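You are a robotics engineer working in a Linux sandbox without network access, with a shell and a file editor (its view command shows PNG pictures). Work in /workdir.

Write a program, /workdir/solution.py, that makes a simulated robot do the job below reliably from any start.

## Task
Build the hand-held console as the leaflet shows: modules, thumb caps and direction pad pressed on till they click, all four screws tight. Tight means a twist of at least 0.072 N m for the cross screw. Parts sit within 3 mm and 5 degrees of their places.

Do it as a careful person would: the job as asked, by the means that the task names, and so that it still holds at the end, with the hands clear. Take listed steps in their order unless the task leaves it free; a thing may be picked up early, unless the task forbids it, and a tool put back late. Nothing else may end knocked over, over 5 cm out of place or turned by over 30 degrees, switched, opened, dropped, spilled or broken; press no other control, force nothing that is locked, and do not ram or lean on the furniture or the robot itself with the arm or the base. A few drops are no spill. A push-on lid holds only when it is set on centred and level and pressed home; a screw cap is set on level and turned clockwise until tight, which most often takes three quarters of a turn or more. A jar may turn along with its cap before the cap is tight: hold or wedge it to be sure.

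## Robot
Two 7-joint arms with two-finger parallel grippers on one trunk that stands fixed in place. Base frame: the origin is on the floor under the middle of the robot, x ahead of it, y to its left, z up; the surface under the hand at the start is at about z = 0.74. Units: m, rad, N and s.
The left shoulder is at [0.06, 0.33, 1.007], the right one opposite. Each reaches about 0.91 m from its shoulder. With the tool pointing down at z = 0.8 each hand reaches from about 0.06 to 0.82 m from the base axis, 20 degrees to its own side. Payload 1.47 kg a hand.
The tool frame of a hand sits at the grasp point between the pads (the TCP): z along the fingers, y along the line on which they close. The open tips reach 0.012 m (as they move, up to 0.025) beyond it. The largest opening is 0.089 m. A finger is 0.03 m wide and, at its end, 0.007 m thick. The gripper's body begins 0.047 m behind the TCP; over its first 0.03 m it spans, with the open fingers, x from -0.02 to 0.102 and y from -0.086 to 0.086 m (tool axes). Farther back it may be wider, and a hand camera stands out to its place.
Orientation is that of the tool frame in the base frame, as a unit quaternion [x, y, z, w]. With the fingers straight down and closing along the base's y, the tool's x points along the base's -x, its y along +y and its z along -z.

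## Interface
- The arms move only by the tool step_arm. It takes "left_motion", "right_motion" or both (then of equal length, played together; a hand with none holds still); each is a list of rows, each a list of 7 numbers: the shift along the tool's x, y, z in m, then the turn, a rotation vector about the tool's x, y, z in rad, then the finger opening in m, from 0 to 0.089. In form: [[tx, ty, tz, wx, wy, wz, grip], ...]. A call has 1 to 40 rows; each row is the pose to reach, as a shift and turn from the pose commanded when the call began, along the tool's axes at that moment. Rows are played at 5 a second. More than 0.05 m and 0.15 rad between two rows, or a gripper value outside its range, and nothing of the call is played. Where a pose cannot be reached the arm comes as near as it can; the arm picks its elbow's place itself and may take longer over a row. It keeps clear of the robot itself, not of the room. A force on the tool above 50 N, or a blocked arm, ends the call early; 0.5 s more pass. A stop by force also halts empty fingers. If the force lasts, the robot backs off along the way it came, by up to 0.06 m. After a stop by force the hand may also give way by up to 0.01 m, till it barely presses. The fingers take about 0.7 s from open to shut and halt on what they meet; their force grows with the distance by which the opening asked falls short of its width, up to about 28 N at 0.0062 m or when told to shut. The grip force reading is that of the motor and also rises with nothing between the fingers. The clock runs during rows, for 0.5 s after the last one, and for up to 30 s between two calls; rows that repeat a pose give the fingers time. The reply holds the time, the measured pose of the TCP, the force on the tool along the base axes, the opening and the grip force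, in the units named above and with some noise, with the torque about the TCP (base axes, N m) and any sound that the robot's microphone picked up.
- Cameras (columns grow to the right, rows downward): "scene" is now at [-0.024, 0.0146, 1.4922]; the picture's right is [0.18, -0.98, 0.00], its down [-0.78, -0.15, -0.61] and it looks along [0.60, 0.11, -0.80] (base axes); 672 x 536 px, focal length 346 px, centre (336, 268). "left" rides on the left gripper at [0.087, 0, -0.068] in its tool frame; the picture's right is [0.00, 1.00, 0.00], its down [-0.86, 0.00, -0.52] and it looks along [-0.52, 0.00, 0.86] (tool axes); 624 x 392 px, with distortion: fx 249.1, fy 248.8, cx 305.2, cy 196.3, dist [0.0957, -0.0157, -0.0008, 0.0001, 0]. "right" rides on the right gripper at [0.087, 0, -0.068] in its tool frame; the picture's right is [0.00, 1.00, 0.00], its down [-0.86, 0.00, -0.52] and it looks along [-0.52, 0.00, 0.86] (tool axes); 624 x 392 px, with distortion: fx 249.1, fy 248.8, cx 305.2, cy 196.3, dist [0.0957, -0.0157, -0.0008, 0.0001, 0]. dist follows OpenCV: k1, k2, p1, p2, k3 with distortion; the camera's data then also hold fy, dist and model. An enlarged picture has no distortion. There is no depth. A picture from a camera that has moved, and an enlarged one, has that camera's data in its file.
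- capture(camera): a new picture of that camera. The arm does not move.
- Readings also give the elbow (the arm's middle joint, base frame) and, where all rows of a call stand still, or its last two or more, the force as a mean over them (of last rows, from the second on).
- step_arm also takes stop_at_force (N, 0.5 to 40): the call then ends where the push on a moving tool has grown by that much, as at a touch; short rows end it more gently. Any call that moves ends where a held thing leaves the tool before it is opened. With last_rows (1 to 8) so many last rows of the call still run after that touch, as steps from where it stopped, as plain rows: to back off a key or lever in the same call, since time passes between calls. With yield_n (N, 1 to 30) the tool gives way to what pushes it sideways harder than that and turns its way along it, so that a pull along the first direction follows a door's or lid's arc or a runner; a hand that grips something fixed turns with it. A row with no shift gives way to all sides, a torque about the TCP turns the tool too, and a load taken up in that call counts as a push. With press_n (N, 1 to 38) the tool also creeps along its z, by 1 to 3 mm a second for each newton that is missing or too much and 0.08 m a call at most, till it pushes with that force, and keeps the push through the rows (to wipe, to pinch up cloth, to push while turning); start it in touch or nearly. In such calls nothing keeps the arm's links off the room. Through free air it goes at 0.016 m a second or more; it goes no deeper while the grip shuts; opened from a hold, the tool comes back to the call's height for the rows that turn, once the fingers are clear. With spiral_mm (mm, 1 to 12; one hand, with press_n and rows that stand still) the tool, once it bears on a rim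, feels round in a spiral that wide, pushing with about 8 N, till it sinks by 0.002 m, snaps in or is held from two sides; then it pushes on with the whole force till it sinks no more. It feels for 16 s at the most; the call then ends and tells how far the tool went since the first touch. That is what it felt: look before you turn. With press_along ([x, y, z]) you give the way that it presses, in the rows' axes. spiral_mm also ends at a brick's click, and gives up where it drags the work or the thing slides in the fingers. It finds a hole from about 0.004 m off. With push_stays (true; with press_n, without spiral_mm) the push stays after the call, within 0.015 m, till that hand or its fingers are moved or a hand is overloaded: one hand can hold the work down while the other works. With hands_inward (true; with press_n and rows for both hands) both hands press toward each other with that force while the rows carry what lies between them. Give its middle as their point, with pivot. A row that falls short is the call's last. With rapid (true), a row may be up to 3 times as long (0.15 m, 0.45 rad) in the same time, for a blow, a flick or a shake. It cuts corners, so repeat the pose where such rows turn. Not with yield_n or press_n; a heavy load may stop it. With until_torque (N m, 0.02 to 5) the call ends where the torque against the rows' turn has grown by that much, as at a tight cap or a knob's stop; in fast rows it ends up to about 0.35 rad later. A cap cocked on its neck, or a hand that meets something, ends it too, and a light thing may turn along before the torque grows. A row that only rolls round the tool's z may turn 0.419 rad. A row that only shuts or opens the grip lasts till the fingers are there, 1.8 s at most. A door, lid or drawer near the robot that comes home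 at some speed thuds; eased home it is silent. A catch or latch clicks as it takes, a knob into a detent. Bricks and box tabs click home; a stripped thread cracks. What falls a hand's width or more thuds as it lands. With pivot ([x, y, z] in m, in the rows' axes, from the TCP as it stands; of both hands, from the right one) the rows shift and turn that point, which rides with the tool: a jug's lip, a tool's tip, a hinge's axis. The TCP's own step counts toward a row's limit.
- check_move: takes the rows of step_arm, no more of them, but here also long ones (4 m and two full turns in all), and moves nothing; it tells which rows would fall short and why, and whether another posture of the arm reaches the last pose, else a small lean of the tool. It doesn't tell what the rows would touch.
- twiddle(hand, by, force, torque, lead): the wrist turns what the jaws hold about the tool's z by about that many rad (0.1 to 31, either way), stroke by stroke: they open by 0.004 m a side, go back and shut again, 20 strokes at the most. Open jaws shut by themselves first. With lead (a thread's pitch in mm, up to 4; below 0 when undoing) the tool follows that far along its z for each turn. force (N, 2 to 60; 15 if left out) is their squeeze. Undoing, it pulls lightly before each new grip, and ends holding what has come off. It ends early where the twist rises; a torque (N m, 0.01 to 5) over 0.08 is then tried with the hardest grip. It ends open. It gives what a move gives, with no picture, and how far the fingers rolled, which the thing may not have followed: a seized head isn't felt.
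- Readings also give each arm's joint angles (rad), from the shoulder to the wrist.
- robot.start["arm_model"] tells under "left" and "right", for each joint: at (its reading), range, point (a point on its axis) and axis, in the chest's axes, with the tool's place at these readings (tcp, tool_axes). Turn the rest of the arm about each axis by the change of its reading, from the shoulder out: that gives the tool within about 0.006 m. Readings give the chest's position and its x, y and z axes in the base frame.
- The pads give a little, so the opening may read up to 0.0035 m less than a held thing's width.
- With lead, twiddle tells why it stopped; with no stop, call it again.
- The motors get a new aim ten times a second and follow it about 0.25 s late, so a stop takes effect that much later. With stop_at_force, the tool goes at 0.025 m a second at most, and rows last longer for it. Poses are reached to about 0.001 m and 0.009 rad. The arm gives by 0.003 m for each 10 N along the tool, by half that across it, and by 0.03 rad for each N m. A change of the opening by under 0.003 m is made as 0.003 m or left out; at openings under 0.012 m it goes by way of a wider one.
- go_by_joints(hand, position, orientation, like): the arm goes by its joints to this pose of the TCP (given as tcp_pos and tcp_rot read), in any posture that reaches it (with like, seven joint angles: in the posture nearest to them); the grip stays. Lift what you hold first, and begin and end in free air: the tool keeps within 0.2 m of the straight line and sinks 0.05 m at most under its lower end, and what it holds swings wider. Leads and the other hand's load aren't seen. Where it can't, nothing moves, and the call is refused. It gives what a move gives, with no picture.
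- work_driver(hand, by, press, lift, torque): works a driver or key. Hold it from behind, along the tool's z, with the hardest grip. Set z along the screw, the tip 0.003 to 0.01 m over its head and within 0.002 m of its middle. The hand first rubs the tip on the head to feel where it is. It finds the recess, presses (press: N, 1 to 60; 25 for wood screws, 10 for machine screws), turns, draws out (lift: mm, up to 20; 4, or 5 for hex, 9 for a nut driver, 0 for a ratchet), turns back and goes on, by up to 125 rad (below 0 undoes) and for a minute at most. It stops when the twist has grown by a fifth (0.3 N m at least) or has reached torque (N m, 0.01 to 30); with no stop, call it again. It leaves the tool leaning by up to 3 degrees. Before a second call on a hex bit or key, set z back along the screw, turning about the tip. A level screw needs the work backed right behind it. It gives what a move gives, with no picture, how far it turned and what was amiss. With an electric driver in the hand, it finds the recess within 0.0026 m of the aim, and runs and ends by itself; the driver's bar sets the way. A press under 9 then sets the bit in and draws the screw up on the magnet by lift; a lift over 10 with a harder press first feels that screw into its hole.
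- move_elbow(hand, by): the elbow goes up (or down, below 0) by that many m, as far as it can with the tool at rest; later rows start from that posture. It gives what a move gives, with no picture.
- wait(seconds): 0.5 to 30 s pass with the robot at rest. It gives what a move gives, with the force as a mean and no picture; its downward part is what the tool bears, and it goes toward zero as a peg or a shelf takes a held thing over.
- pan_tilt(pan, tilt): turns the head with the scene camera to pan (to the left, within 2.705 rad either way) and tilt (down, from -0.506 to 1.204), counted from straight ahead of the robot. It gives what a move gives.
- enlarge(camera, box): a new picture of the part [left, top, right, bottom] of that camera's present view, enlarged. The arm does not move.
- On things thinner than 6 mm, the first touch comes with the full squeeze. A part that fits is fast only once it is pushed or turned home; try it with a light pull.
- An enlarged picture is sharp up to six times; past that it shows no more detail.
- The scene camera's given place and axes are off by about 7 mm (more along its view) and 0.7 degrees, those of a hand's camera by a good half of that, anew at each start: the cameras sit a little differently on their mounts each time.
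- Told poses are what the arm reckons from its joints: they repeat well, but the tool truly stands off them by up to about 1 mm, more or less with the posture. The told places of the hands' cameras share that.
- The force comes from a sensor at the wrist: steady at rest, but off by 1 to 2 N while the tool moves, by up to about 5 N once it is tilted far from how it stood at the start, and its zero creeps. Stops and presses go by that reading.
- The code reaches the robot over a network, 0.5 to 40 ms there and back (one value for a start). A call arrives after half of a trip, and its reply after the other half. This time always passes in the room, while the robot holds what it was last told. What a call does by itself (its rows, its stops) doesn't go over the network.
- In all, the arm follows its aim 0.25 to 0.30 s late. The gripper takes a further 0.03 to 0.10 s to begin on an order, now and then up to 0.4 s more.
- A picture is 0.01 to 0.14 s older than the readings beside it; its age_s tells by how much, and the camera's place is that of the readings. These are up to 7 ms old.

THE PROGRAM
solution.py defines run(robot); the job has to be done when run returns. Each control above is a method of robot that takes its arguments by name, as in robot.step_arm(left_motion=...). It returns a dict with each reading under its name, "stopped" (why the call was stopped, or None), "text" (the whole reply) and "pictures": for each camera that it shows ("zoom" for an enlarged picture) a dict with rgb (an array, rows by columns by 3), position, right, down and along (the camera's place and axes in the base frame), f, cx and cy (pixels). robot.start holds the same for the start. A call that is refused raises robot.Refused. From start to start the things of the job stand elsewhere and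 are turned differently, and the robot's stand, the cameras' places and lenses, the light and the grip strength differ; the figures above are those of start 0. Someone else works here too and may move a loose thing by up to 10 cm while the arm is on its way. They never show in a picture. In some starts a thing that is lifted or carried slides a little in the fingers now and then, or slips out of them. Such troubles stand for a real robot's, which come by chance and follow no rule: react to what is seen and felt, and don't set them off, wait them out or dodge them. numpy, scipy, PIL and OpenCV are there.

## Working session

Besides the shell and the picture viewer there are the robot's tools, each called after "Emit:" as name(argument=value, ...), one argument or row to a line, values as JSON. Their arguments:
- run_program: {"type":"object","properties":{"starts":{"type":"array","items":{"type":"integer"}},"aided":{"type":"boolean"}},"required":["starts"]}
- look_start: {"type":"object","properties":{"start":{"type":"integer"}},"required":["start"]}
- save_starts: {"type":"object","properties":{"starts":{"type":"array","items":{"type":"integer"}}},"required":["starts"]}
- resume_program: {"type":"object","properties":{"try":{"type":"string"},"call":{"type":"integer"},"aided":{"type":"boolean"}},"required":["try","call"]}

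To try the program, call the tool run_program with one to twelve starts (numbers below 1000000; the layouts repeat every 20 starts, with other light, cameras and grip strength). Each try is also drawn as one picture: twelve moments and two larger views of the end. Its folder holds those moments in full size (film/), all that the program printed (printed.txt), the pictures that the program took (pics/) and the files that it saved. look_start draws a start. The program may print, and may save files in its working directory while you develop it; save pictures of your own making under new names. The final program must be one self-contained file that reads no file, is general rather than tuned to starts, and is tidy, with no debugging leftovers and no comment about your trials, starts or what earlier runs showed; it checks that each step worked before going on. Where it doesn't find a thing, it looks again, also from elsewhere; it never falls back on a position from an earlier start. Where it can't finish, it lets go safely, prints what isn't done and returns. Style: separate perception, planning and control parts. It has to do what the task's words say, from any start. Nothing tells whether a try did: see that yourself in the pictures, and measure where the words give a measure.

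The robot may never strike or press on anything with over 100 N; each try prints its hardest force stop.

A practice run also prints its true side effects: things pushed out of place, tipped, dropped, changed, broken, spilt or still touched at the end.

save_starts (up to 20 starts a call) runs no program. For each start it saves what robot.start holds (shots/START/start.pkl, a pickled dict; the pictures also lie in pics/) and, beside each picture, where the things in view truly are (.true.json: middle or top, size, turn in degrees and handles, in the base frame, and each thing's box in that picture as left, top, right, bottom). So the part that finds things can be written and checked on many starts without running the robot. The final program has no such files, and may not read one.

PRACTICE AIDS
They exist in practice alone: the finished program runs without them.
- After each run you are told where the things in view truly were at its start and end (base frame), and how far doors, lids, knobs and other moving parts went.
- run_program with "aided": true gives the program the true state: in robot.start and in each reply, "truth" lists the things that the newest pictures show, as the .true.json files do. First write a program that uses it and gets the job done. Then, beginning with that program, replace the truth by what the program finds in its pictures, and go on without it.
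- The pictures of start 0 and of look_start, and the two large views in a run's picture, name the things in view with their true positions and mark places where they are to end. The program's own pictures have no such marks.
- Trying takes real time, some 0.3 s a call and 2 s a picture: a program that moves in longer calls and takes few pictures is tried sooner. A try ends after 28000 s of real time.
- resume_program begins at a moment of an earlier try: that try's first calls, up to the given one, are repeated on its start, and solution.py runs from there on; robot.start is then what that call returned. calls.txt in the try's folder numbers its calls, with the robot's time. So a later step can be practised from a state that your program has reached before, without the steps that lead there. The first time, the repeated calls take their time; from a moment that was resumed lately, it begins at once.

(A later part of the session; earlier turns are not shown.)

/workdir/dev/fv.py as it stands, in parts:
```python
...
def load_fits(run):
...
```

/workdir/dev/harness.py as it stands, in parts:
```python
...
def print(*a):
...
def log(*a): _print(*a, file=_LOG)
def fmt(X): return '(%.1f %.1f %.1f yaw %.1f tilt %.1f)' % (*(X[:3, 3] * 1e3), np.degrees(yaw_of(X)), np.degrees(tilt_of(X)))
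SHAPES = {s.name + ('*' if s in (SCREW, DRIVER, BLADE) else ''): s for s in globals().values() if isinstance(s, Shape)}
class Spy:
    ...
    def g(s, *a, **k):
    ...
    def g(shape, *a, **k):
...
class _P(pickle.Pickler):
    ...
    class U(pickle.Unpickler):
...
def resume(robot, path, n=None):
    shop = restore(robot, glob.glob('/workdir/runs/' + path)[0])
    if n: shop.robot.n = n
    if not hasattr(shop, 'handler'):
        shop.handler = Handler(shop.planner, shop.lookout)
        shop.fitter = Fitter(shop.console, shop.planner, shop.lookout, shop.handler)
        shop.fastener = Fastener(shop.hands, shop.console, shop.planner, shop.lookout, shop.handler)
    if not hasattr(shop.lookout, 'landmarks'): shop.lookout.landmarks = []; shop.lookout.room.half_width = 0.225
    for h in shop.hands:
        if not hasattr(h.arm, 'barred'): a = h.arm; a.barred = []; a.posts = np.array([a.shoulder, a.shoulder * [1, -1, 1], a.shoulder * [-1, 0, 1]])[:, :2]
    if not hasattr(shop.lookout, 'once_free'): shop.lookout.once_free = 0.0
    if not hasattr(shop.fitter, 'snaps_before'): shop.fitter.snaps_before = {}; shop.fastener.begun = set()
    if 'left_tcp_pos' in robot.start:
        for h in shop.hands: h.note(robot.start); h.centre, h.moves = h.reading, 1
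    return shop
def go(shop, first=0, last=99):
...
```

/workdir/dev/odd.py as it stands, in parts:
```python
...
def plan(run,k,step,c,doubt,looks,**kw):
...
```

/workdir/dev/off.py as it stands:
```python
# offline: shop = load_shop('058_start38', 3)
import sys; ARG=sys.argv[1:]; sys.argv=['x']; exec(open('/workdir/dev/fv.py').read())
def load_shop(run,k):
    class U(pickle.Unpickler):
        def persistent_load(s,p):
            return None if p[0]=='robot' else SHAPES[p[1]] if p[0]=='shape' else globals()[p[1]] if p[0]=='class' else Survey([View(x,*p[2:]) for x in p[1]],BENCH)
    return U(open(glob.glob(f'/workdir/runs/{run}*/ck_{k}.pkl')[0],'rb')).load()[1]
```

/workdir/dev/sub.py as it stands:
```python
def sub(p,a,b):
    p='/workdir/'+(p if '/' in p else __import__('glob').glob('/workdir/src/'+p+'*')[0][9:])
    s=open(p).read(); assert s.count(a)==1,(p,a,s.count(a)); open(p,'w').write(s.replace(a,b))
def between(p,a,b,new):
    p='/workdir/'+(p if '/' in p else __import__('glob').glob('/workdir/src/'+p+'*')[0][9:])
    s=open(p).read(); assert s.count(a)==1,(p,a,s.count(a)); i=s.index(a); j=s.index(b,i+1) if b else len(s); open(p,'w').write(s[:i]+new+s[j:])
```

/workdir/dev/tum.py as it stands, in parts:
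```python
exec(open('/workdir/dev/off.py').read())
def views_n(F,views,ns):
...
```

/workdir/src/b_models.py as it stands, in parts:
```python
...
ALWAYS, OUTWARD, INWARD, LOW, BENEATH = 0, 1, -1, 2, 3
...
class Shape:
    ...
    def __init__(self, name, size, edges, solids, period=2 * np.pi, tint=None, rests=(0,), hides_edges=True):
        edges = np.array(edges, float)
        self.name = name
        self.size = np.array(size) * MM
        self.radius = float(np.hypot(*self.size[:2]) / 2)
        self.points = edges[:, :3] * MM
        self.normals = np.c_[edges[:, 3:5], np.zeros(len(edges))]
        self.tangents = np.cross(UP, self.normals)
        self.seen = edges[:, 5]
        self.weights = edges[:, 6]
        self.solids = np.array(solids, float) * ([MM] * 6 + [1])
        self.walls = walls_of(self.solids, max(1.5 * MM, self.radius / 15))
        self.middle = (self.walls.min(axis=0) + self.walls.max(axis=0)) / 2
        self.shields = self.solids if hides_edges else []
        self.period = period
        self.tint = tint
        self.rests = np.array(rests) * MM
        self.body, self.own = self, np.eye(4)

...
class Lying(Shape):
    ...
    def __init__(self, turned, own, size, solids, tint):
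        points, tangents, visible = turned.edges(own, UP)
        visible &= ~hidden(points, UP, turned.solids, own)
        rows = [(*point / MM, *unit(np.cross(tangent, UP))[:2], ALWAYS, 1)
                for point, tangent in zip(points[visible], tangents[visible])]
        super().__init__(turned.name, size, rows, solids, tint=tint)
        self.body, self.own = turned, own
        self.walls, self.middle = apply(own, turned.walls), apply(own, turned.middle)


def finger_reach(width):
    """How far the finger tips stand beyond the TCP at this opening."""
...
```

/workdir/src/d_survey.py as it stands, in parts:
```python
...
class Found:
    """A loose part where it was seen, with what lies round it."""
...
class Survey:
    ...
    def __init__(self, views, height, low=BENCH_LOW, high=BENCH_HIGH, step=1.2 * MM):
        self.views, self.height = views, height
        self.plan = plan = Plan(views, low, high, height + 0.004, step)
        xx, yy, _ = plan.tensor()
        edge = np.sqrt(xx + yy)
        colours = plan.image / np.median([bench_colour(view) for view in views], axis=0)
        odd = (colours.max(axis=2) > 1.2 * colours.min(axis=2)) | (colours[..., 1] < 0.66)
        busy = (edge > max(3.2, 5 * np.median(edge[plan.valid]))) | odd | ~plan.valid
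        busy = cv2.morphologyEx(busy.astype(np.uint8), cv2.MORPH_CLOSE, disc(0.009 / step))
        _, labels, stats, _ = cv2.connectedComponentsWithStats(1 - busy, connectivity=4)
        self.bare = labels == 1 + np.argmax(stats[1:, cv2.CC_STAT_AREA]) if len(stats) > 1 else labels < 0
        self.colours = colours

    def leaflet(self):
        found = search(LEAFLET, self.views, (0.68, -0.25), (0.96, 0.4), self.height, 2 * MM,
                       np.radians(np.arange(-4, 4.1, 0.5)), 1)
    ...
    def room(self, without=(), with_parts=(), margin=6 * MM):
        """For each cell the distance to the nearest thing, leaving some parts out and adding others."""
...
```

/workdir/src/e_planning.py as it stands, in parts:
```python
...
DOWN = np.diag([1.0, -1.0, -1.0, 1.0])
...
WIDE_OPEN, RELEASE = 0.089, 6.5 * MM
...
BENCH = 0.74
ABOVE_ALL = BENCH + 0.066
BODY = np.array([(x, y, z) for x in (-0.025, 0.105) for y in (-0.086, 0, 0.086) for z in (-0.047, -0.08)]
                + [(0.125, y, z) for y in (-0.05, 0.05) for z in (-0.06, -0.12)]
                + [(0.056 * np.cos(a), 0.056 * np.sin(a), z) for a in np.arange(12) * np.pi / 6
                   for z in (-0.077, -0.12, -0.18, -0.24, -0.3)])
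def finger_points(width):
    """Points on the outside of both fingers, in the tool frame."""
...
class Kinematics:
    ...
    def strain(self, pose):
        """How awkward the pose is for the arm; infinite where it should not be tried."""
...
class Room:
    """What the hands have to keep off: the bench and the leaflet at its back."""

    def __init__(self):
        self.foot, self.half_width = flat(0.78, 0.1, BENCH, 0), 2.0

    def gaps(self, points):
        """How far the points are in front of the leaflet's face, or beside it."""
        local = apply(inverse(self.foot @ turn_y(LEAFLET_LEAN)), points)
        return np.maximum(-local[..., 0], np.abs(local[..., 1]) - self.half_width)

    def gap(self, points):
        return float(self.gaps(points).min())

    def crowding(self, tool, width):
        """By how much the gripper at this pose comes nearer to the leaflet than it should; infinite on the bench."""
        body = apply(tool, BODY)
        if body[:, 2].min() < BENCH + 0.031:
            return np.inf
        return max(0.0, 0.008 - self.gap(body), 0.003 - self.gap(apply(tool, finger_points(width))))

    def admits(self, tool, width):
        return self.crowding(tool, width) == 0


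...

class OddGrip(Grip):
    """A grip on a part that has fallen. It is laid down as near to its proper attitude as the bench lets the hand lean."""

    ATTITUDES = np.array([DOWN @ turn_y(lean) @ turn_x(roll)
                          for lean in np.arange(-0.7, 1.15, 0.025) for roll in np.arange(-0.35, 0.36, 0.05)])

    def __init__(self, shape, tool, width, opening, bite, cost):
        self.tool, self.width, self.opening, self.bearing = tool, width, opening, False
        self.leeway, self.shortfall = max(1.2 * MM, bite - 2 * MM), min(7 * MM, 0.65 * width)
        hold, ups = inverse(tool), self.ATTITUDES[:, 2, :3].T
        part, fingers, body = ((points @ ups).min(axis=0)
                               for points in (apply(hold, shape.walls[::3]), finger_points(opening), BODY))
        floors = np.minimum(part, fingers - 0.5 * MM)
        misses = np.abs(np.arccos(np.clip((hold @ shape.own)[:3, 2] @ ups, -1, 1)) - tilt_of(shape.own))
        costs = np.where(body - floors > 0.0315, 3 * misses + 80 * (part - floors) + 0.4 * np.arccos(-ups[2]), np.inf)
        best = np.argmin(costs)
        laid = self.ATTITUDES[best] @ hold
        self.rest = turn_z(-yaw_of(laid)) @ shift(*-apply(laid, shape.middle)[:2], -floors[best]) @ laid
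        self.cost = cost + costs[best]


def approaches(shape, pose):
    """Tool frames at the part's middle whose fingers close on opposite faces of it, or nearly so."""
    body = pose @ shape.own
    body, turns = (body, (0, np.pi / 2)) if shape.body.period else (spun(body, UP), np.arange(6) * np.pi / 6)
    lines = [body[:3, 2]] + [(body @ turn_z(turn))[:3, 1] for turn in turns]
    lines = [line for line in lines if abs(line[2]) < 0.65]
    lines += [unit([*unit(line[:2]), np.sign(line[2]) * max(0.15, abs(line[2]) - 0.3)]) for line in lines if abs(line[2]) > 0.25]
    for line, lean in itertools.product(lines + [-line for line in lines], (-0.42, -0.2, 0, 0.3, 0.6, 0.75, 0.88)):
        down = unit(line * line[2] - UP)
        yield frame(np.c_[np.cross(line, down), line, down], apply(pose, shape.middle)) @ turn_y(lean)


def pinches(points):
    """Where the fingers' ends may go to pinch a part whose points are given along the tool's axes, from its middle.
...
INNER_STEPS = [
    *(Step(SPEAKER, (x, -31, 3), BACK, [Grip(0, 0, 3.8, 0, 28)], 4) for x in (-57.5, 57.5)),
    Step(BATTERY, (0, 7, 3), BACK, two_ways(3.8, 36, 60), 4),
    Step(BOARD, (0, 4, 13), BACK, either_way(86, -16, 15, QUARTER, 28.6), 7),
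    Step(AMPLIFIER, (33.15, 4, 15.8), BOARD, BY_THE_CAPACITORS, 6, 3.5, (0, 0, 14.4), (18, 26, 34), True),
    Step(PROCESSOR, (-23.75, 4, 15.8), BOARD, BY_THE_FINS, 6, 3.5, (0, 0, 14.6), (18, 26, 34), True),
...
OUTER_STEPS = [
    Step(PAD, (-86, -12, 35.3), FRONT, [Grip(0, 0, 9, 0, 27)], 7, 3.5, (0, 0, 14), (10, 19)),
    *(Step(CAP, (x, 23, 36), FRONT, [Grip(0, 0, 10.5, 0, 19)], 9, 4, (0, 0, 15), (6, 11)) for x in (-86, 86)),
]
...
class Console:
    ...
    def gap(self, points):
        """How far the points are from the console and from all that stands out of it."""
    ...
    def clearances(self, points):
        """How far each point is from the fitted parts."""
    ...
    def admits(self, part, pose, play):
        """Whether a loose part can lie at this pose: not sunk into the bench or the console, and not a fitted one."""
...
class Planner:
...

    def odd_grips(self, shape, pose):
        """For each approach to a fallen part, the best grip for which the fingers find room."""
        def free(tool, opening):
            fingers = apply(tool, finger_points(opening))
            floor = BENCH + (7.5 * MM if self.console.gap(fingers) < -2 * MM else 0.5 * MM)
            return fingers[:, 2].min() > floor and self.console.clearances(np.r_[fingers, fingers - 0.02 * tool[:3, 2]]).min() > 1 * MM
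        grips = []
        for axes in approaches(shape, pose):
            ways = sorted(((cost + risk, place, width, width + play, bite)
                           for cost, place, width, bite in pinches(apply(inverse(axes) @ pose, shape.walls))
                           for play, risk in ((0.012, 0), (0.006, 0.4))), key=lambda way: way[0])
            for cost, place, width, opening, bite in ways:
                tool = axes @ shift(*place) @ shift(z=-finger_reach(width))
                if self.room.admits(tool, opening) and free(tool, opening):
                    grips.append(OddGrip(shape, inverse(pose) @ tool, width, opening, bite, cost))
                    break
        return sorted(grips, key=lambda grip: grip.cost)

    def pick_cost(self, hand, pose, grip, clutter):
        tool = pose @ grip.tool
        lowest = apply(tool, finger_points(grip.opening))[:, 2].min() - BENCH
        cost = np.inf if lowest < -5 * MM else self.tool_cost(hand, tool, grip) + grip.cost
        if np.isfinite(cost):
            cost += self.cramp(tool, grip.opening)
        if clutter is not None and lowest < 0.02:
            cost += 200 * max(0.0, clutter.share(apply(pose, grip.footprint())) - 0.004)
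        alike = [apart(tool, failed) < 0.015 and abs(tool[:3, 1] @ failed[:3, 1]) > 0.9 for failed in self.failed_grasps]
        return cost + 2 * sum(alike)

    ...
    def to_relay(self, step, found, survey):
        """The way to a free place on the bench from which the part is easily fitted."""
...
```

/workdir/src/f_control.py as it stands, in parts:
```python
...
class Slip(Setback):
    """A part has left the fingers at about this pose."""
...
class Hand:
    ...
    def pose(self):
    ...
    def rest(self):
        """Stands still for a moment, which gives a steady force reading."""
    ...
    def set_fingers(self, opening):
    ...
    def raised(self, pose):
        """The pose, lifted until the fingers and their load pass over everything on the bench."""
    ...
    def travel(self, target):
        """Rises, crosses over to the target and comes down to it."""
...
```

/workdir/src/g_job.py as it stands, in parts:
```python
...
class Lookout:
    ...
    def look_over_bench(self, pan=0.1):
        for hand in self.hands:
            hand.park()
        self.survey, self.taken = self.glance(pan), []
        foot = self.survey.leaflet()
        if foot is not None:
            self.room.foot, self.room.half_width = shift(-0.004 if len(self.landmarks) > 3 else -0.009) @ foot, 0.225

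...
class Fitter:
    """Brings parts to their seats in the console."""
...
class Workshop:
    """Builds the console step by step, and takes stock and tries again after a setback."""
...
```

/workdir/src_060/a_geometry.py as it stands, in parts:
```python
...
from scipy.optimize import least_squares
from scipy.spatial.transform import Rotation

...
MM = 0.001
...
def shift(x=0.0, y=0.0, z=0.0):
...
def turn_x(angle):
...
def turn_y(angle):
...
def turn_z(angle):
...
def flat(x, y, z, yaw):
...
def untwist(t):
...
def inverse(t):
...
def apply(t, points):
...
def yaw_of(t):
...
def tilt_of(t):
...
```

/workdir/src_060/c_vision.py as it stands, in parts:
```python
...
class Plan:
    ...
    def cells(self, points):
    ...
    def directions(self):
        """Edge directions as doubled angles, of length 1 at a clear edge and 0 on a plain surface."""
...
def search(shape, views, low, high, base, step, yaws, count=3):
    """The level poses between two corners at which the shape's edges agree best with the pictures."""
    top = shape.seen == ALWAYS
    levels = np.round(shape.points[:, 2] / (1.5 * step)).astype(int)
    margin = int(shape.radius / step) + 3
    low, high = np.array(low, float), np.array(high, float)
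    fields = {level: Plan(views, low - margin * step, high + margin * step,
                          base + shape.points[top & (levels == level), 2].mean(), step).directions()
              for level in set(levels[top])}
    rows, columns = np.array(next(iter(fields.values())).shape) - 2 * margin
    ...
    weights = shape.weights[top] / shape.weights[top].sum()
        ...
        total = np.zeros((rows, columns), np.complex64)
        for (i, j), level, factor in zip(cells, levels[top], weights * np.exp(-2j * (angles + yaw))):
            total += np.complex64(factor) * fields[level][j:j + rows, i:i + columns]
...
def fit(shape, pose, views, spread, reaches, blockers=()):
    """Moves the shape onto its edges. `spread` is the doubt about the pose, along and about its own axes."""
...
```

```bash
cd /workdir && python3 - <<'EOF'
exec(open('dev/sub.py').read())
sub('d_', '''        self.colours = colours

''', '''        self.colours = colours
        self.spare = self.room()

''')
sub('e_', '''ABOVE_ALL = BENCH + 0.066
''', '''ABOVE_ALL = BENCH + 0.066
OVER_PARTS, OVER_BARE = 0.031, 0.012
''')
sub('e_', "[(0.125, y, z) for y in (-0.05, 0.05) for z in (-0.06, -0.12)]", "[(0.125, y, z) for y in (-0.05, 0, 0.05) for z in (-0.06, -0.12)]")
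sub('e_', '''    """What the hands have to keep off: the bench and the leaflet at its back."""

    def __init__(self):
        self.foot, self.half_width = flat(0.78, 0.1, BENCH, 0), 2.0
''', '''    """What the hands have to keep off: the bench with the things on it, and the leaflet at its back."""

    def __init__(self):
        self.foot, self.half_width = flat(0.78, 0.1, BENCH, 0), 2.0
        self.survey = None
''')
sub('e_', '''        if body[:, 2].min() < BENCH + 0.031:
            return np.inf
''', '''        low = body[body[:, 2] < BENCH + OVER_PARTS]
        if len(low) and (low[:, 2].min() < BENCH + OVER_BARE or self.survey.spare[self.survey.plan.cells(low)].min() < 0.028):
            return np.inf
''')
sub('g_', '''        foot = self.survey.leaflet()
''', '''        self.room.survey, foot = self.survey, self.survey.leaflet()
''')
between('e_', 'class OddGrip(', 'def approaches(', '''class OddGrip(Grip):
    """A grip on a part that has fallen. It is laid down as near to its proper attitude as the hand can lean
    while the gripper's body keeps the given headroom over the bench."""

    ATTITUDES = np.array([DOWN @ turn_y(lean) @ turn_x(roll)
                          for lean in np.arange(-25, 37) * 0.03 for roll in np.arange(-4, 5) * 0.08])

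    def __init__(self, shape, tool, width, opening, bite, cost, headroom):
        self.tool, self.width, self.opening, self.bearing = tool, width, opening, False
        self.leeway, self.shortfall = max(1.2 * MM, bite - 2 * MM), min(7 * MM, 0.65 * width)
        hold, ups = inverse(tool), self.ATTITUDES[:, 2, :3].T
        part, fingers, body = ((points @ ups).min(axis=0) for points in (apply(hold, shape.hull), finger_points(opening), BODY))
        floors = np.minimum(part, fingers - 0.5 * MM)
        misses = np.abs(np.arccos(np.clip((hold @ shape.own)[:3, 2] @ ups, -1, 1)) - tilt_of(shape.own))
        costs = 3 * misses + 10 * np.clip(misses - 1.3, 0, 0.6) + 80 * (part - floors) + 0.4 * np.arccos(-ups[2])
        costs[body - floors < headroom + 0.5 * MM] = np.inf
        best = np.argmin(costs)
        laid = self.ATTITUDES[best] @ hold
        self.rest = turn_z(-yaw_of(laid)) @ shift(*-apply(laid, shape.middle)[:2], -floors[best]) @ laid
        self.cost = cost + costs[best]


''')
sub('e_', "(-0.42, -0.2, 0, 0.3, 0.6, 0.75, 0.88)", "(-0.52, -0.42, -0.2, 0, 0.3, 0.6, 0.88, 1.0, 1.07)")
between('e_', '    def odd_grips(', '    def pick_cost(', '''    def odd_grips(self, shape, pose):
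        """For each approach to a fallen part, the best grips for which the fingers find room."""
        def free(grip):
            tool = pose @ grip.tool
            fingers = apply(tool, finger_points(grip.opening))
            floor = BENCH + (7.5 * MM if self.console.gap(fingers) < -2 * MM else 0.5 * MM)
            return (fingers[:, 2].min() > floor and self.room.admits(tool, grip.opening)
                    and self.console.clearances(np.r_[fingers, fingers - 0.02 * tool[:3, 2]]).min() > 1 * MM)
        grips = []
        for axes in approaches(shape, pose):
            local = inverse(pose) @ axes
            ways = [(local @ shift(*place) @ shift(z=-finger_reach(width)), width, width + play, bite, cost + risk)
                    for cost, place, width, bite in pinches(apply(inverse(local), shape.walls))
                    for play, risk in ((0.012, 0), (0.006, 0.4))]
            least = np.inf
            for headroom in (OVER_PARTS, OVER_BARE):
                ranked = sorted((OddGrip(shape, *way, headroom) for way in ways), key=lambda grip: grip.cost)
                grip = next(filter(free, (grip for grip in ranked if grip.cost < least - 0.3)), None)
                if grip is None:
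                    break
                grips.append(grip)
                least = grip.cost
        return sorted(grips, key=lambda grip: grip.cost)

''')
sub('b_', '''        self.middle = (self.walls''', '''        self.hull = self.walls[ConvexHull(self.walls).vertices]
        self.middle = (self.walls''')
sub('b_', "self.walls, self.middle = apply(own, turned.walls), apply(own, turned.middle)", "self.walls, self.hull, self.middle = (apply(own, points) for points in (turned.walls, turned.hull, turned.middle))")
sub('a_', "from scipy.spatial.transform", "from scipy.spatial import ConvexHull\nfrom scipy.spatial.transform")
sub('dev/harness.py', "    if not hasattr(shop.lookout, 'once_free'): shop.lookout.once_free = 0.0\n", "    if not hasattr(shop.lookout, 'once_free'): shop.lookout.once_free = 0.0; shop.lookout.room.survey = shop.lookout.survey\n")
sub('dev/off.py', "    return U(open(glob.glob(f'/workdir/runs/{run}*/ck_{k}.pkl')[0],'rb')).load()[1]", "    shop=U(open(glob.glob(f'/workdir/runs/{run}*/ck_{k}.pkl')[0],'rb')).load()[1]; shop.lookout.room.survey=shop.lookout.survey\n    return shop")
EOF
cat >> dev/odd.py <<'EOF'
shop=load_shop('058_start20',1)
from scipy import ndimage
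sv=shop.lookout.survey; P=sv.plan.points; m=sv.spare*(P[...,0]<.62)*(P[...,0]>.35)*(abs(P[...,1])<.3); c=P[np.unravel_index(m.argmax(),m.shape)]; print(c,m.max())
for step,h in ((INNER_STEPS[1],8.6),(INNER_STEPS[2],9),(INNER_STEPS[4],14.4),(INNER_STEPS[5],14.6),(OUTER_STEPS[0],13.6),(OUTER_STEPS[1],15)):
  for name,X in (('flip',shift(z=h*MM)@turn_x(np.pi)),('side',turn_x(np.pi/2))):
    sh=step.shape; pose=flat(c[0],c[1],BENCH,.4)@X; pose=shift(z=BENCH-apply(pose,sh.hull)[:,2].min())@pose
    t=time.time(); w=shop.planner.to_relay(step,Found(sh,pose),sv); g=w.grip
    print(sh.name,name,'way %.2f'%w.cost,'%.1fs'%(time.time()-t),'' if g is None else 'cost %.2f w%.1f leeway %.1f tooltilt %.0f rest tilt %.0f lay tilt %.0f drop %.1f'%(g.cost,g.width*1e3,g.leeway*1e3,np.degrees(np.pi-tilt_of(pose@g.tool)),np.degrees(tilt_of(g.rest)),np.degrees(np.pi-tilt_of(g.rest@g.tool)),apply(g.rest,sh.hull)[:,2].min()*1e3))
EOF
python3 dev/odd.py
```

```text
059_start25 processor module 0.8 (504.9 61.5 765.6 yaw -36.6 tilt 39.3) 8.8s
 grips 43 4.9s
    cost 0.64 w40.0 open 52.0 leeway 5.1 tooltilt 61 low 763.1 rest tilt 0 lay tilt 22
    cost 0.72 w40.0 open 52.0 leeway 2.8 tooltilt 57 low 767.6 rest tilt 1 lay tilt 17
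    cost 0.79 w20.0 open 32.0 leeway 3.4 tooltilt 39 low 758.5 rest tilt 0 lay tilt 0
    cost 0.79 w20.0 open 32.0 leeway 3.4 tooltilt 39 low 758.5 rest tilt 0 lay tilt 0
 way 1.30 5.7s left cost 0.79 w20.0 open 32.0 leeway 3.4 tooltilt 39 low 758.5 rest tilt 0 lay tilt 0
059_start46 amplifier module 0.61 (425.4 135.7 745.3 yaw 100.3 tilt 10.9) 6.3s
 grips 16 3.6s
    cost 1.22 w6.9 open 18.9 leeway 1.9 tooltilt 16 low 751.0 rest tilt 0 lay tilt 9
    cost 1.40 w6.9 open 12.9 leeway 2.1 tooltilt 11 low 752.4 rest tilt 1 lay tilt 3
    cost 1.40 w6.9 open 12.9 leeway 2.1 tooltilt 11 low 752.4 rest tilt 1 lay tilt 3
    cost 1.70 w6.9 open 18.9 leeway 1.2 tooltilt 20 low 752.3 rest tilt 1 lay tilt 14
 way 3.52 5.0s right cost 1.22 w6.9 open 18.9 leeway 1.9 tooltilt 16 low 751.0 rest tilt 0 lay tilt 9
059_start40 screw 1.0 (458.5 -67.1 742.5 yaw 86.1 tilt 108.3) 1.9s
 grips 97 4.3s
    cost 2.92 w4.7 open 16.7 leeway 3.2 tooltilt 11 low 740.9 rest tilt 37 lay tilt 60
    cost 2.92 w4.7 open 16.7 leeway 3.2 tooltilt 11 low 740.8 rest tilt 47 lay tilt 60
    cost 2.92 w4.7 open 16.7 leeway 3.2 tooltilt 11 low 740.8 rest tilt 47 lay tilt 60
    cost 2.92 w4.7 open 16.7 leeway 3.2 tooltilt 11 low 740.8 rest tilt 70 lay tilt 60
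 way 3.87 14.2s left cost 2.92 w4.7 open 16.7 leeway 3.2 tooltilt 11 low 740.9 rest tilt 37 lay tilt 60
058_start20 speaker 0.75 (539.9 67.8 751.9 yaw -178.6 tilt 167.7) 2.2s
 grips 32 5.8s
    cost 7.57 w27.5 open 39.5 leeway 1.2 tooltilt 24 low 748.7 rest tilt 81 lay tilt 63
    cost 7.61 w27.9 open 39.9 leeway 1.9 tooltilt 50 low 748.0 rest tilt 86 lay tilt 31
    cost 9.44 w27.5 open 39.5 leeway 1.2 tooltilt 50 low 749.6 rest tilt 93 lay tilt 24
    cost 9.90 w27.5 open 39.5 leeway 1.2 tooltilt 24 low 748.7 rest tilt 94 lay tilt 50
 way 11.70 8.4s left cost 10.93 w27.9 open 39.9 leeway 2.8 tooltilt 34 low 747.9 rest tilt 102 lay tilt 31
[0.35 0.23 0.74] 0.10258234
speaker flip way 9.84 11.8s cost 8.65 w28.0 leeway 2.6 tooltilt 57 rest tilt 92 lay tilt 31 drop 1.3
speaker side way 1.72 12.5s cost 1.19 w28.0 leeway 5.7 tooltilt 50 rest tilt 17 lay tilt 22 drop -0.0
battery flip way 9.51 4.0s cost 7.19 w36.0 leeway 2.7 tooltilt 57 rest tilt 85 lay tilt 38 drop 0.0
battery side way 1.81 5.3s cost 1.17 w60.0 leeway 8.4 tooltilt 50 rest tilt 10 lay tilt 29 drop -0.0
amplifier module flip way 10.21 3.3s cost 9.36 w19.0 leeway 1.2 tooltilt 57 rest tilt 87 lay tilt 36 drop 0.0
amplifier module side way 1.77 3.0s cost 1.08 w24.0 leeway 5.3 tooltilt 50 rest tilt 9 lay tilt 31 drop -0.0
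processor module flip way 9.27 3.5s cost 6.87 w40.0 leeway 3.1 tooltilt 61 rest tilt 86 lay tilt 33 drop -0.0
processor module side way 1.62 3.0s cost 0.81 w40.0 leeway 3.8 tooltilt 50 rest tilt 9 lay tilt 31 drop 0.0
direction pad flip way 10.24 3.0s cost 9.65 w27.0 leeway 3.1 tooltilt 50 rest tilt 97 lay tilt 33 drop 0.0
direction pad side way 1.68 4.1s cost 1.08 w27.0 leeway 8.9 tooltilt 50 rest tilt 9 lay tilt 31 drop 0.4
thumb cap flip way 9.59 10.6s cost 8.14 w14.8 leeway 3.7 tooltilt 61 rest tilt 88 lay tilt 31 drop 4.8
thumb cap side way 1.89 10.7s cost 1.31 w19.0 leeway 4.5 tooltilt 50 rest tilt 9 lay tilt 31 drop 0.0
```

```bash
cd /workdir && cat >> dev/harness.py <<'EOF'
def dropping(shop, plan, seed, lean=(-0.3, 0.9), over=0.6):
    """dev: lets parts fall on purpose. plan: {part name: number of drops for each step}"""
    rng = np.random.default_rng(seed); count = {}
    offer = Fitter.offer
    def dropper(s, hand, step, seat):
        if count.get(step, 0) >= plan.get(step.shape.name, 0): return offer(s, hand, step, seat)
        count[step] = count.get(step, 0) + 1
        load = hand.load; big = step.shape.radius > 0.04
        for _ in range(200):
            if rng.random() < over: p = apply(s.console.pose, (rng.uniform(-.13, .13), rng.uniform(-.07, .07), 0))
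            else:
                p = load.source[:3, 3] + rng.uniform(.1, .9) * (s.console.pose[:3, 3] - load.source[:3, 3])
            tool = hand.pose @ turn_z(rng.uniform(-.5, .5)) @ turn_y(rng.uniform(*lean) * (.15 if big else 1)) @ turn_x(rng.uniform(-.3, .3) * (.3 if big else 1))
            mid = apply(tool @ load.hold, load.shape.middle)
            tool = shift(p[0] - mid[0], p[1] - mid[1], -0.2) @ tool
            tool = hand.raised(tool)
            if hand.arm.strain(tool) < 2 and hand.room.admits(tool, .089): break
        hand.travel(tool)
        pose = hand.pose @ load.hold; hand.load = None
        log('DROP', step.shape.name, fmt(pose), 'in console', fmt(inverse(s.console.pose) @ pose))
        hand.set_fingers(min(WIDE_OPEN, hand.width + 0.03))
        raise Slip(load.shape, pose)
    Fitter.offer = dropper
    Workshop.TRIES = 4 + max(plan.values())
EOF
cat > dev/m15.py <<'EOF'
def main(robot):
    name, k, last, seed, plan = open('/workdir/dev/ck.txt').read().split(None, 4)
    shop = resume(robot, '%s*/ck_%s.pkl' % (name, k))
    dropping(shop, eval(plan), int(seed))
    go(shop, int(k) + 1, int(last))
EOF
echo "059_start53 0 3 1 {'speaker':2,'battery':2}" > dev/ck.txt; ./mk m15
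cat > ev <<'EOF'
#!/bin/bash
# ev RUN [n]: events of drop tests
grep -n "TASK\|setback\|DROP\|recognise_tumbled\|^> to_\|Error\|^> find_fallen\|^> find_on\|best_turn\|^> look_over\|CHECKP" $(ls -d runs/$1*)/log.txt | sed 's/  */ /g; s/recognise_tumbled/RT/; s/ moved.*//; s/\[\([0-9]*\),[^]]*\]/[\1..]/' | cut -c1-${3:-150} | tail -${2:-60}
EOF
chmod +x ev
```

```text
(no output)
```

Emit:
resume_program(
  try="059_start53",
  call=120,
)

```text
start 53: the program ran to its end; ended at 158 s after 0 calls; force stops 0; side effects: none; picture: runs/061_start53/film.png
truly, at the start (base frame, m): beige back shell middle [0.614, 0.165, 0.76], turned -90.0 degrees; silver flat battery middle [0.536, -0.179, 0.745], turned -34.0 degrees; green main board middle [0.75, 0.169, 0.77], turned 79.0 degrees; black screen middle [0.707, 0.435, 0.757], turned -91.0 degrees; teal front shell middle [0.5, 0.457, 0.754], turned -108.0 degrees; round speaker middle [0.484, 0.128, 0.744], turned -74.0 degrees; round speaker middle [0.48, 0.075, 0.744], turned -75.0 degrees; blue processor module middle [0.535, -0.038, 0.747], turned 59.0 degrees; red amplifier module middle [0.449, -0.102, 0.747], turned 110.0 degrees; black thumb cap middle [0.644, -0.022, 0.748], turned 33.0 degrees; black thumb cap middle [0.601, -0.117, 0.748], turned 19.0 degrees; orange direction pad middle [0.441, -0.218, 0.747], turned -169.0 degrees; cross screw middle [0.424, 0.106, 0.744], turned 108.0 degrees; cross screw middle [0.71, -0.194, 0.744], turned -3.0 degrees; cross screw middle [0.594, -0.242, 0.744], turned 24.0 degrees; cross screw middle [0.554, -0.104, 0.744], turned -143.0 degrees
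truly, at the end (base frame, m): beige back shell middle [0.339, -0.074, 0.76], turned -90.0 degrees; silver flat battery middle [0.536, -0.179, 0.745], turned -34.0 degrees; green main board middle [0.75, 0.169, 0.77], turned 79.0 degrees; black screen middle [0.707, 0.435, 0.757], turned -91.0 degrees; teal front shell middle [0.5, 0.457, 0.754], turned -108.0 degrees; round speaker middle [0.484, 0.128, 0.744], turned -74.0 degrees; round speaker middle [0.48, 0.075, 0.744], turned -75.0 degrees; blue processor module middle [0.535, -0.038, 0.747], turned 59.0 degrees; red amplifier module middle [0.449, -0.102, 0.747], turned 110.0 degrees; black thumb cap middle [0.644, -0.022, 0.748], turned 33.0 degrees; black thumb cap middle [0.601, -0.117, 0.748], turned 19.0 degrees; orange direction pad middle [0.441, -0.218, 0.747], turned -169.0 degrees; cross screw middle [0.424, 0.106, 0.744], turned 108.0 degrees; cross screw middle [0.594, -0.242, 0.744], turned 24.0 degrees; cross screw middle [0.554, -0.104, 0.744], turned -143.0 degrees; panel trestle middle [0.564, -0.737, 0.755], turned -90.0 degrees
search < recognise < candidates < candidates < find_on_bench < <genexpr> < find < fetch < bring < install < persist < logged < work_through < go < main < run IndexError('boolean index did not match indexed array along axis 0; size of axis is 123 but size of corresponding boolean axis is 119')
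```

```bash
cd /workdir && python3 - <<'EOF'
exec(open('dev/sub.py').read())
sub('c_', "    top = shape.seen == ALWAYS\n", "    top = np.flatnonzero(shape.seen == ALWAYS)\n")
sub('c_', "levels = np.round(shape.points[:, 2] / (1.5 * step)).astype(int)", "levels = np.round(shape.points[top, 2] / (1.5 * step)).astype(int)")
sub('c_', "base + shape.points[top & (levels == level), 2].mean(), step).directions()\n              for level in set(levels[top])}", "base + shape.points[top[levels == level], 2].mean(), step).directions()\n              for level in set(levels)}")
sub('c_', "zip(cells, levels[top], weights", "zip(cells, levels, weights")
EOF
cat > dev/reg.py <<'EOF'
# regression of ordinary fits with the present models: reg.py RUN
exec(open('/workdir/dev/off.py').read())
for run in ARG:
    F,views=load_fits(run)
    for e in F:
        if e[1] in ('speaker','thumb cap','direction pad','battery','processor module','amplifier module') and e[0] in ('best_turn','held_fit','seated_fit'):
            sh=SHAPES[e[1]]; V=views(e)
            r=fit(sh,e[2],V,[.002,.002,.0005,.01,.01,1e-4 if sh.period==0 else .02],np.array([1.5,.8,.5,.3])*MM)
            print(e[0][:4],e[1][:7],'q%.2f'%r.quality,np.round(untwist(inverse(e[2])@r.pose)[:3]*1e3,1),end=' | ')
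    print()
EOF
./mk m15; python3 dev/reg.py 059_start53 059_start57 2>&1 | tail -5
```

```text
best speaker q1.00 [ 0.  0. -0.] | held speaker q0.87 [0. 0. 0.] | held speaker q0.80 [-0.  0. -0.] | seat speaker q0.93 [-0.1  0.  -0. ] | best speaker q1.00 [-0.  0. -0.] | held speaker q0.85 [0.1 0.  0.1] | held speaker q0.76 [0. 0. 0.] | seat speaker q0.84 [0.  0.1 0.1] | best battery q1.00 [-0.  0. -0.] | held battery q0.97 [0. 0. 0.] | held battery q0.93 [-0. -0. -0.] | seat battery q0.96 [ 0. -0. -0.] | best amplifi q0.99 [ 0. -0. -0.] | held amplifi q0.86 [ 0.2 -0.1 -0.3] | held amplifi q0.82 [ 0.3 -0.1 -0.3] | best amplifi q0.99 [ 0. -0. -0.] | held amplifi q0.84 [ 0.2 -0.  -0.2] | held amplifi q0.84 [ 0.3 -0.1 -0.3] | best amplifi q1.00 [ 0. -0. -0.] | held amplifi q0.88 [ 0.4 -0.1 -0.4] | held amplifi q0.88 [ 0. -0.  0.] | held amplifi q0.75 [ 0.1 -0.  -0. ] | held amplifi q0.93 [ 0.3 -0.1 -0.3] | seat amplifi q0.95 [0. 0. 0.] | best process q0.99 [ 0. -0.  0.] | held process q0.95 [-0.1 -0.  -0. ] | held process q0.85 [-0.1  0.  -0.1] | seat process q0.94 [-0. -0. -0.] | best directi q1.00 [-0.  0. -0.] | held directi q0.90 [ 0.2 -0.   0.2] | held directi q0.86 [0.2 0.  0.2] | seat directi q0.83 [ 0.   0.  -0.1] | best thumb c q1.00 [-0.  0. -0.] | held thumb c q0.80 [-0.   0.1 -0. ] | held thumb c q0.79 [-0.1 -0.  -0. ] | seat thumb c q0.87 [-0.  0.  0.] | best thumb c q1.00 [ 0. -0. -0.] | held thumb c q0.74 [-0. -0. -0.] | held thumb c q0.73 [0. 0. 0.] | seat thumb c q0.83 [ 0. -0. -0.] | 
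best speaker q1.00 [-0. -0. -0.] | best speaker q1.00 [ 0. -0.  0.] | held speaker q0.86 [ 0. -0.  0.] | held speaker q0.80 [-0. -0. -0.] | seat speaker q0.95 [-0.1 -0.  -0.1] | best speaker q1.00 [-0. -0. -0.] | held speaker q0.89 [ 0. -0.  0.] | held speaker q0.77 [-0.  0. -0.] | seat speaker q0.86 [ 0. -0. -0.] | best battery q1.00 [ 0. -0. -0.] | held battery q0.96 [ 0.  0. -0.] | held battery q0.94 [-0. -0.  0.] | seat battery q0.77 [0.  0.  0.1] | best amplifi q1.00 [-0.  0.  0.] | held amplifi q0.93 [ 0.4 -0.1 -0.4] | held amplifi q0.91 [ 0.1  0.  -0.1] | seat amplifi q0.99 [ 0. -0. -0.] | best process q0.98 [-0. -0.  0.] | held process q0.98 [ 0. -0.  0.] | held process q0.95 [-0.  0. -0.] | seat process q0.94 [-0.  0. -0.] | best directi q1.00 [-0. -0. -0.] | held directi q0.84 [-0.1  0.  -0.1] | held directi q0.91 [-0.1 -0.  -0.1] | seat directi q0.85 [-0.   0.1 -0. ] | best thumb c q1.00 [0. 0. 0.] | held thumb c q0.75 [0.2 0.1 0.2] | held thumb c q0.79 [ 0.  -0.1  0. ] | seat thumb c q0.86 [-0.  0. -0.] | best thumb c q1.00 [-0.  0.  0.] | held thumb c q0.81 [-0.1  0.  -0.1] | held thumb c q0.74 [ 0. -0.  0.] | seat thumb c q0.86 [0. 0. 0.] | 
```

Emit:
resume_program(
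  try="059_start53",
  call=120,
)

```text
start 53: the program ran to its end; ended at 831 s after 578 calls; force stops 0; side effects: none; picture: runs/062_start53/film.png
truly, at the start (base frame, m): beige back shell middle [0.614, 0.165, 0.76], turned -90.0 degrees; silver flat battery middle [0.536, -0.179, 0.745], turned -34.0 degrees; green main board middle [0.75, 0.169, 0.77], turned 79.0 degrees; black screen middle [0.707, 0.435, 0.757], turned -91.0 degrees; teal front shell middle [0.5, 0.457, 0.754], turned -108.0 degrees; round speaker middle [0.484, 0.128, 0.744], turned -74.0 degrees; round speaker middle [0.48, 0.075, 0.744], turned -75.0 degrees; blue processor module middle [0.535, -0.038, 0.747], turned 59.0 degrees; red amplifier module middle [0.449, -0.102, 0.747], turned 110.0 degrees; black thumb cap middle [0.644, -0.022, 0.748], turned 33.0 degrees; black thumb cap middle [0.601, -0.117, 0.748], turned 19.0 degrees; orange direction pad middle [0.441, -0.218, 0.747], turned -169.0 degrees; cross screw middle [0.424, 0.106, 0.744], turned 108.0 degrees; cross screw middle [0.71, -0.194, 0.744], turned -3.0 degrees; cross screw middle [0.594, -0.242, 0.744], turned 24.0 degrees; cross screw middle [0.554, -0.104, 0.744], turned -143.0 degrees
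truly, at the end (base frame, m): beige back shell middle [0.339, -0.074, 0.76], turned -90.0 degrees; silver flat battery middle [0.536, -0.179, 0.745], turned -34.0 degrees; green main board middle [0.75, 0.169, 0.77], turned 79.0 degrees; black screen middle [0.707, 0.435, 0.757], turned -91.0 degrees; teal front shell middle [0.5, 0.457, 0.754], turned -108.0 degrees; round speaker middle [0.323, 0.028, 0.754], turned 35.0 degrees; round speaker middle [0.308, -0.017, 0.747], turned -54.0 degrees; blue processor module middle [0.535, -0.038, 0.747], turned 59.0 degrees; red amplifier module middle [0.451, -0.106, 0.747], turned 118.0 degrees; black thumb cap middle [0.644, -0.022, 0.748], turned 33.0 degrees; black thumb cap middle [0.601, -0.117, 0.748], turned 19.0 degrees; orange direction pad middle [0.441, -0.218, 0.747], turned -169.0 degrees; cross screw middle [0.424, 0.106, 0.744], turned 108.0 degrees; cross screw middle [0.594, -0.242, 0.744], turned 24.0 degrees; cross screw middle [0.554, -0.104, 0.744], turned -143.0 degrees; screw block middle [0.704, -0.035, 0.747], turned -90.0 degrees
setback: the speaker slipped out of the fingers
setback: the speaker slipped out of the fingers
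setback: the speaker slipped out of the fingers
setback: the speaker is no longer where it was
setback: the speaker is no longer where it was
setback: the arm finds no way there
setback: the speaker is no longer where it was
setback: the speaker slipped out of the fingers
FAILED fit the speaker
```

```bash
cd /workdir && ./ev 062 80
```

```text
1:TASK 1 fit the speaker
6:> find_on_bench speaker [1s]
12: best_turn speaker [125] (477.6 75.7 740.2 yaw -0.0 tilt 0.0) q1.00 s60 rating 1.00
13:> to_seat way 0.10 left w28 gcost 0.00 to (308.3 -15.6 741.6 yaw 0.2 tilt 0.1)
29:DROP speaker (289.0 -191.9 807.6 yaw -55.6 tilt 5.0) in console (118.7 -50.8 69.2 yaw 34.3 tilt 5.0)
31:setback: the speaker slipped out of the fingers
50: RT speaker [146..] (314.2 -181.8 767.9 yaw 95.9 tilt 90.0) q0.41 s148 rating 0.41
60: RT speaker [160..] (319.2 -184.8 752.6 yaw -90.9 tilt 87.0) q0.54 s257 rating 0.54
65: RT speaker [169..] (294.8 -138.9 760.3 yaw 5.2 tilt 99.6) q0.45 s143 rating 0.45
66:> look_over_bench [46s]
72:> find_fallen speaker [54s]
82: RT speaker [193..] (288.2 -214.6 755.0 yaw 86.7 tilt 89.7) q0.67 s241 rating 0.67
87: RT speaker [202..] (288.3 -214.7 754.5 yaw 90.9 tilt 89.5) q0.78 s397 rating 0.78
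88:> to_seat way inf 
89:> look_over_bench [72s]
97:> to_relay way 3.59 left w28 gcost 1.93 odd tilt 36 rest 33 to (472.0 36.0 740.0 yaw 150.0 tilt 0.0)
134: RT speaker [250..] (471.6 35.2 740.1 yaw 79.5 tilt 0.9) q0.89 s332 rating 0.89
139: RT speaker [259..] (471.7 35.1 740.0 yaw -134.0 tilt 0.2) q0.98 s366 rating 0.98
140:> to_seat way 0.11 left w28 gcost 0.00 to (306.0 -15.5 743.4 yaw -0.1 tilt 0.1)
156:DROP speaker (413.2 -10.0 811.8 yaw -47.0 tilt 17.8) in console (-63.3 76.0 71.6 yaw 43.1 tilt 17.7)
158:setback: the speaker slipped out of the fingers
177: RT speaker [287..] (415.5 -11.2 740.3 yaw 142.3 tilt 0.7) q0.98 s366 rating 0.98
182: RT speaker [296..] (415.4 -11.3 740.4 yaw -125.6 tilt 0.3) q0.99 s368 rating 0.99
183:> to_seat way 0.16 left w28 gcost 0.00 to (306.1 -15.7 743.4 yaw -0.1 tilt 0.1)
220:CHECKPOINT 1 call 335
221:TASK 2 fit the speaker
226:> find_on_bench speaker [195s]
231: best_turn speaker [339] (482.4 128.5 740.2 yaw -0.0 tilt 0.0) q1.00 s60 rating 1.00
232:> to_seat way 0.12 left w28 gcost 0.00 to (306.0 -130.7 743.8 yaw -0.0 tilt 0.3)
248:DROP speaker (377.8 -30.6 812.6 yaw -18.6 tilt 18.7) in console (-42.7 40.4 72.2 yaw 71.4 tilt 18.8)
250:setback: the speaker slipped out of the fingers
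269: RT speaker [360..] (346.8 -45.3 756.1 yaw -102.6 tilt 92.7) q0.38 s183 rating 0.38
274: RT speaker [369..] (344.2 -30.7 756.2 yaw -71.2 tilt 81.5) q0.57 s293 rating 0.57
275:> look_over_bench [233s]
289:setback: the speaker is no longer where it was
309: RT speaker [403..] (379.7 -10.4 764.3 yaw -0.0 tilt 77.0) q0.46 s198 rating 0.44
314: RT speaker [412..] (395.0 -4.5 786.9 yaw -2.0 tilt 98.1) q0.40 s183 rating 0.40
319: RT speaker [421..] (348.9 -34.8 752.2 yaw 0.1 tilt 90.0) q0.45 s161 rating 0.45
320:> look_over_bench [293s]
328:> find_fallen speaker [303s]
335: RT speaker [444..] (196.7 604.6 755.2 yaw -0.1 tilt 85.5) q0.25 s94 rating 0.25
344: RT speaker [456..] (168.8 418.0 755.6 yaw 1.9 tilt 96.8) q0.43 s219 rating 0.43
349: RT speaker [465..] (166.4 424.0 753.9 yaw -5.3 tilt 111.3) q0.58 s265 rating 0.58
350:> to_seat way inf 
351:> look_over_bench [333s]
359:> to_relay way 10.42 left w9 gcost 6.09 odd tilt 60 rest 72 to (352.0 124.0 740.0 yaw 180.0 tilt 0.0)
368:setback: the speaker is no longer where it was
389:setback: the arm finds no way there
411: RT speaker [514..] (176.0 440.1 748.4 yaw -168.1 tilt 56.9) q0.38 s195 rating 0.38
416: RT speaker [523..] (183.9 449.5 754.3 yaw 37.9 tilt 90.1) q0.53 s237 rating 0.53
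417:> look_over_bench [391s]
424:> find_fallen speaker [402s]
431: RT speaker [545..] (196.6 606.7 752.7 yaw -0.9 tilt 85.8) q0.23 s91 rating 0.23
438: RT speaker [555..] (186.9 441.9 753.9 yaw -149.0 tilt 89.9) q0.54 s202 rating 0.54
443: RT speaker [564..] (181.3 444.5 751.9 yaw -159.6 tilt 90.0) q0.41 s139 rating 0.41
454: RT speaker [578..] (437.3 -89.1 751.5 yaw 170.0 tilt 87.9) q0.64 s289 rating 0.64
459: RT speaker [587..] (428.9 -86.2 752.3 yaw 49.1 tilt 90.0) q0.79 s311 rating 0.79
460:> to_seat way inf 
461:> look_over_bench [449s]
467:> to_relay way 4.24 right w27 gcost 2.38 odd tilt 51 rest 22 to (472.0 36.0 740.0 yaw -120.0 tilt 0.0)
502: RT speaker [631..] (473.4 36.6 738.7 yaw -12.6 tilt 0.8) q0.99 s368 rating 0.99
507: RT speaker [640..] (473.5 36.3 739.1 yaw 0.0 tilt 0.5) q0.89 s331 rating 0.89
508:> to_seat way 0.22 left w28 gcost 0.00 to (305.7 -130.6 742.9 yaw -0.1 tilt 0.1)
522:setback: the speaker is no longer where it was
540:> look_over_bench [527s]
546:> find_on_bench speaker [534s]
552: best_turn speaker [685] (418.7 39.8 740.2 yaw 0.0 tilt 0.0) q0.99 s59 rating 0.99
553:> to_seat way 0.18 left w28 gcost 0.00 to (305.9 -130.7 743.2 yaw -0.1 tilt 0.1)
569:DROP speaker (303.6 3.9 806.9 yaw -14.4 tilt 2.2) in console (-77.2 -33.6 66.6 yaw 75.8 tilt 2.2)
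571:setback: the speaker slipped out of the fingers
```

```bash
cd /workdir && python3 dev/fv.py 062 160 202 369 465 523 587 
```

```text
(no output)
```

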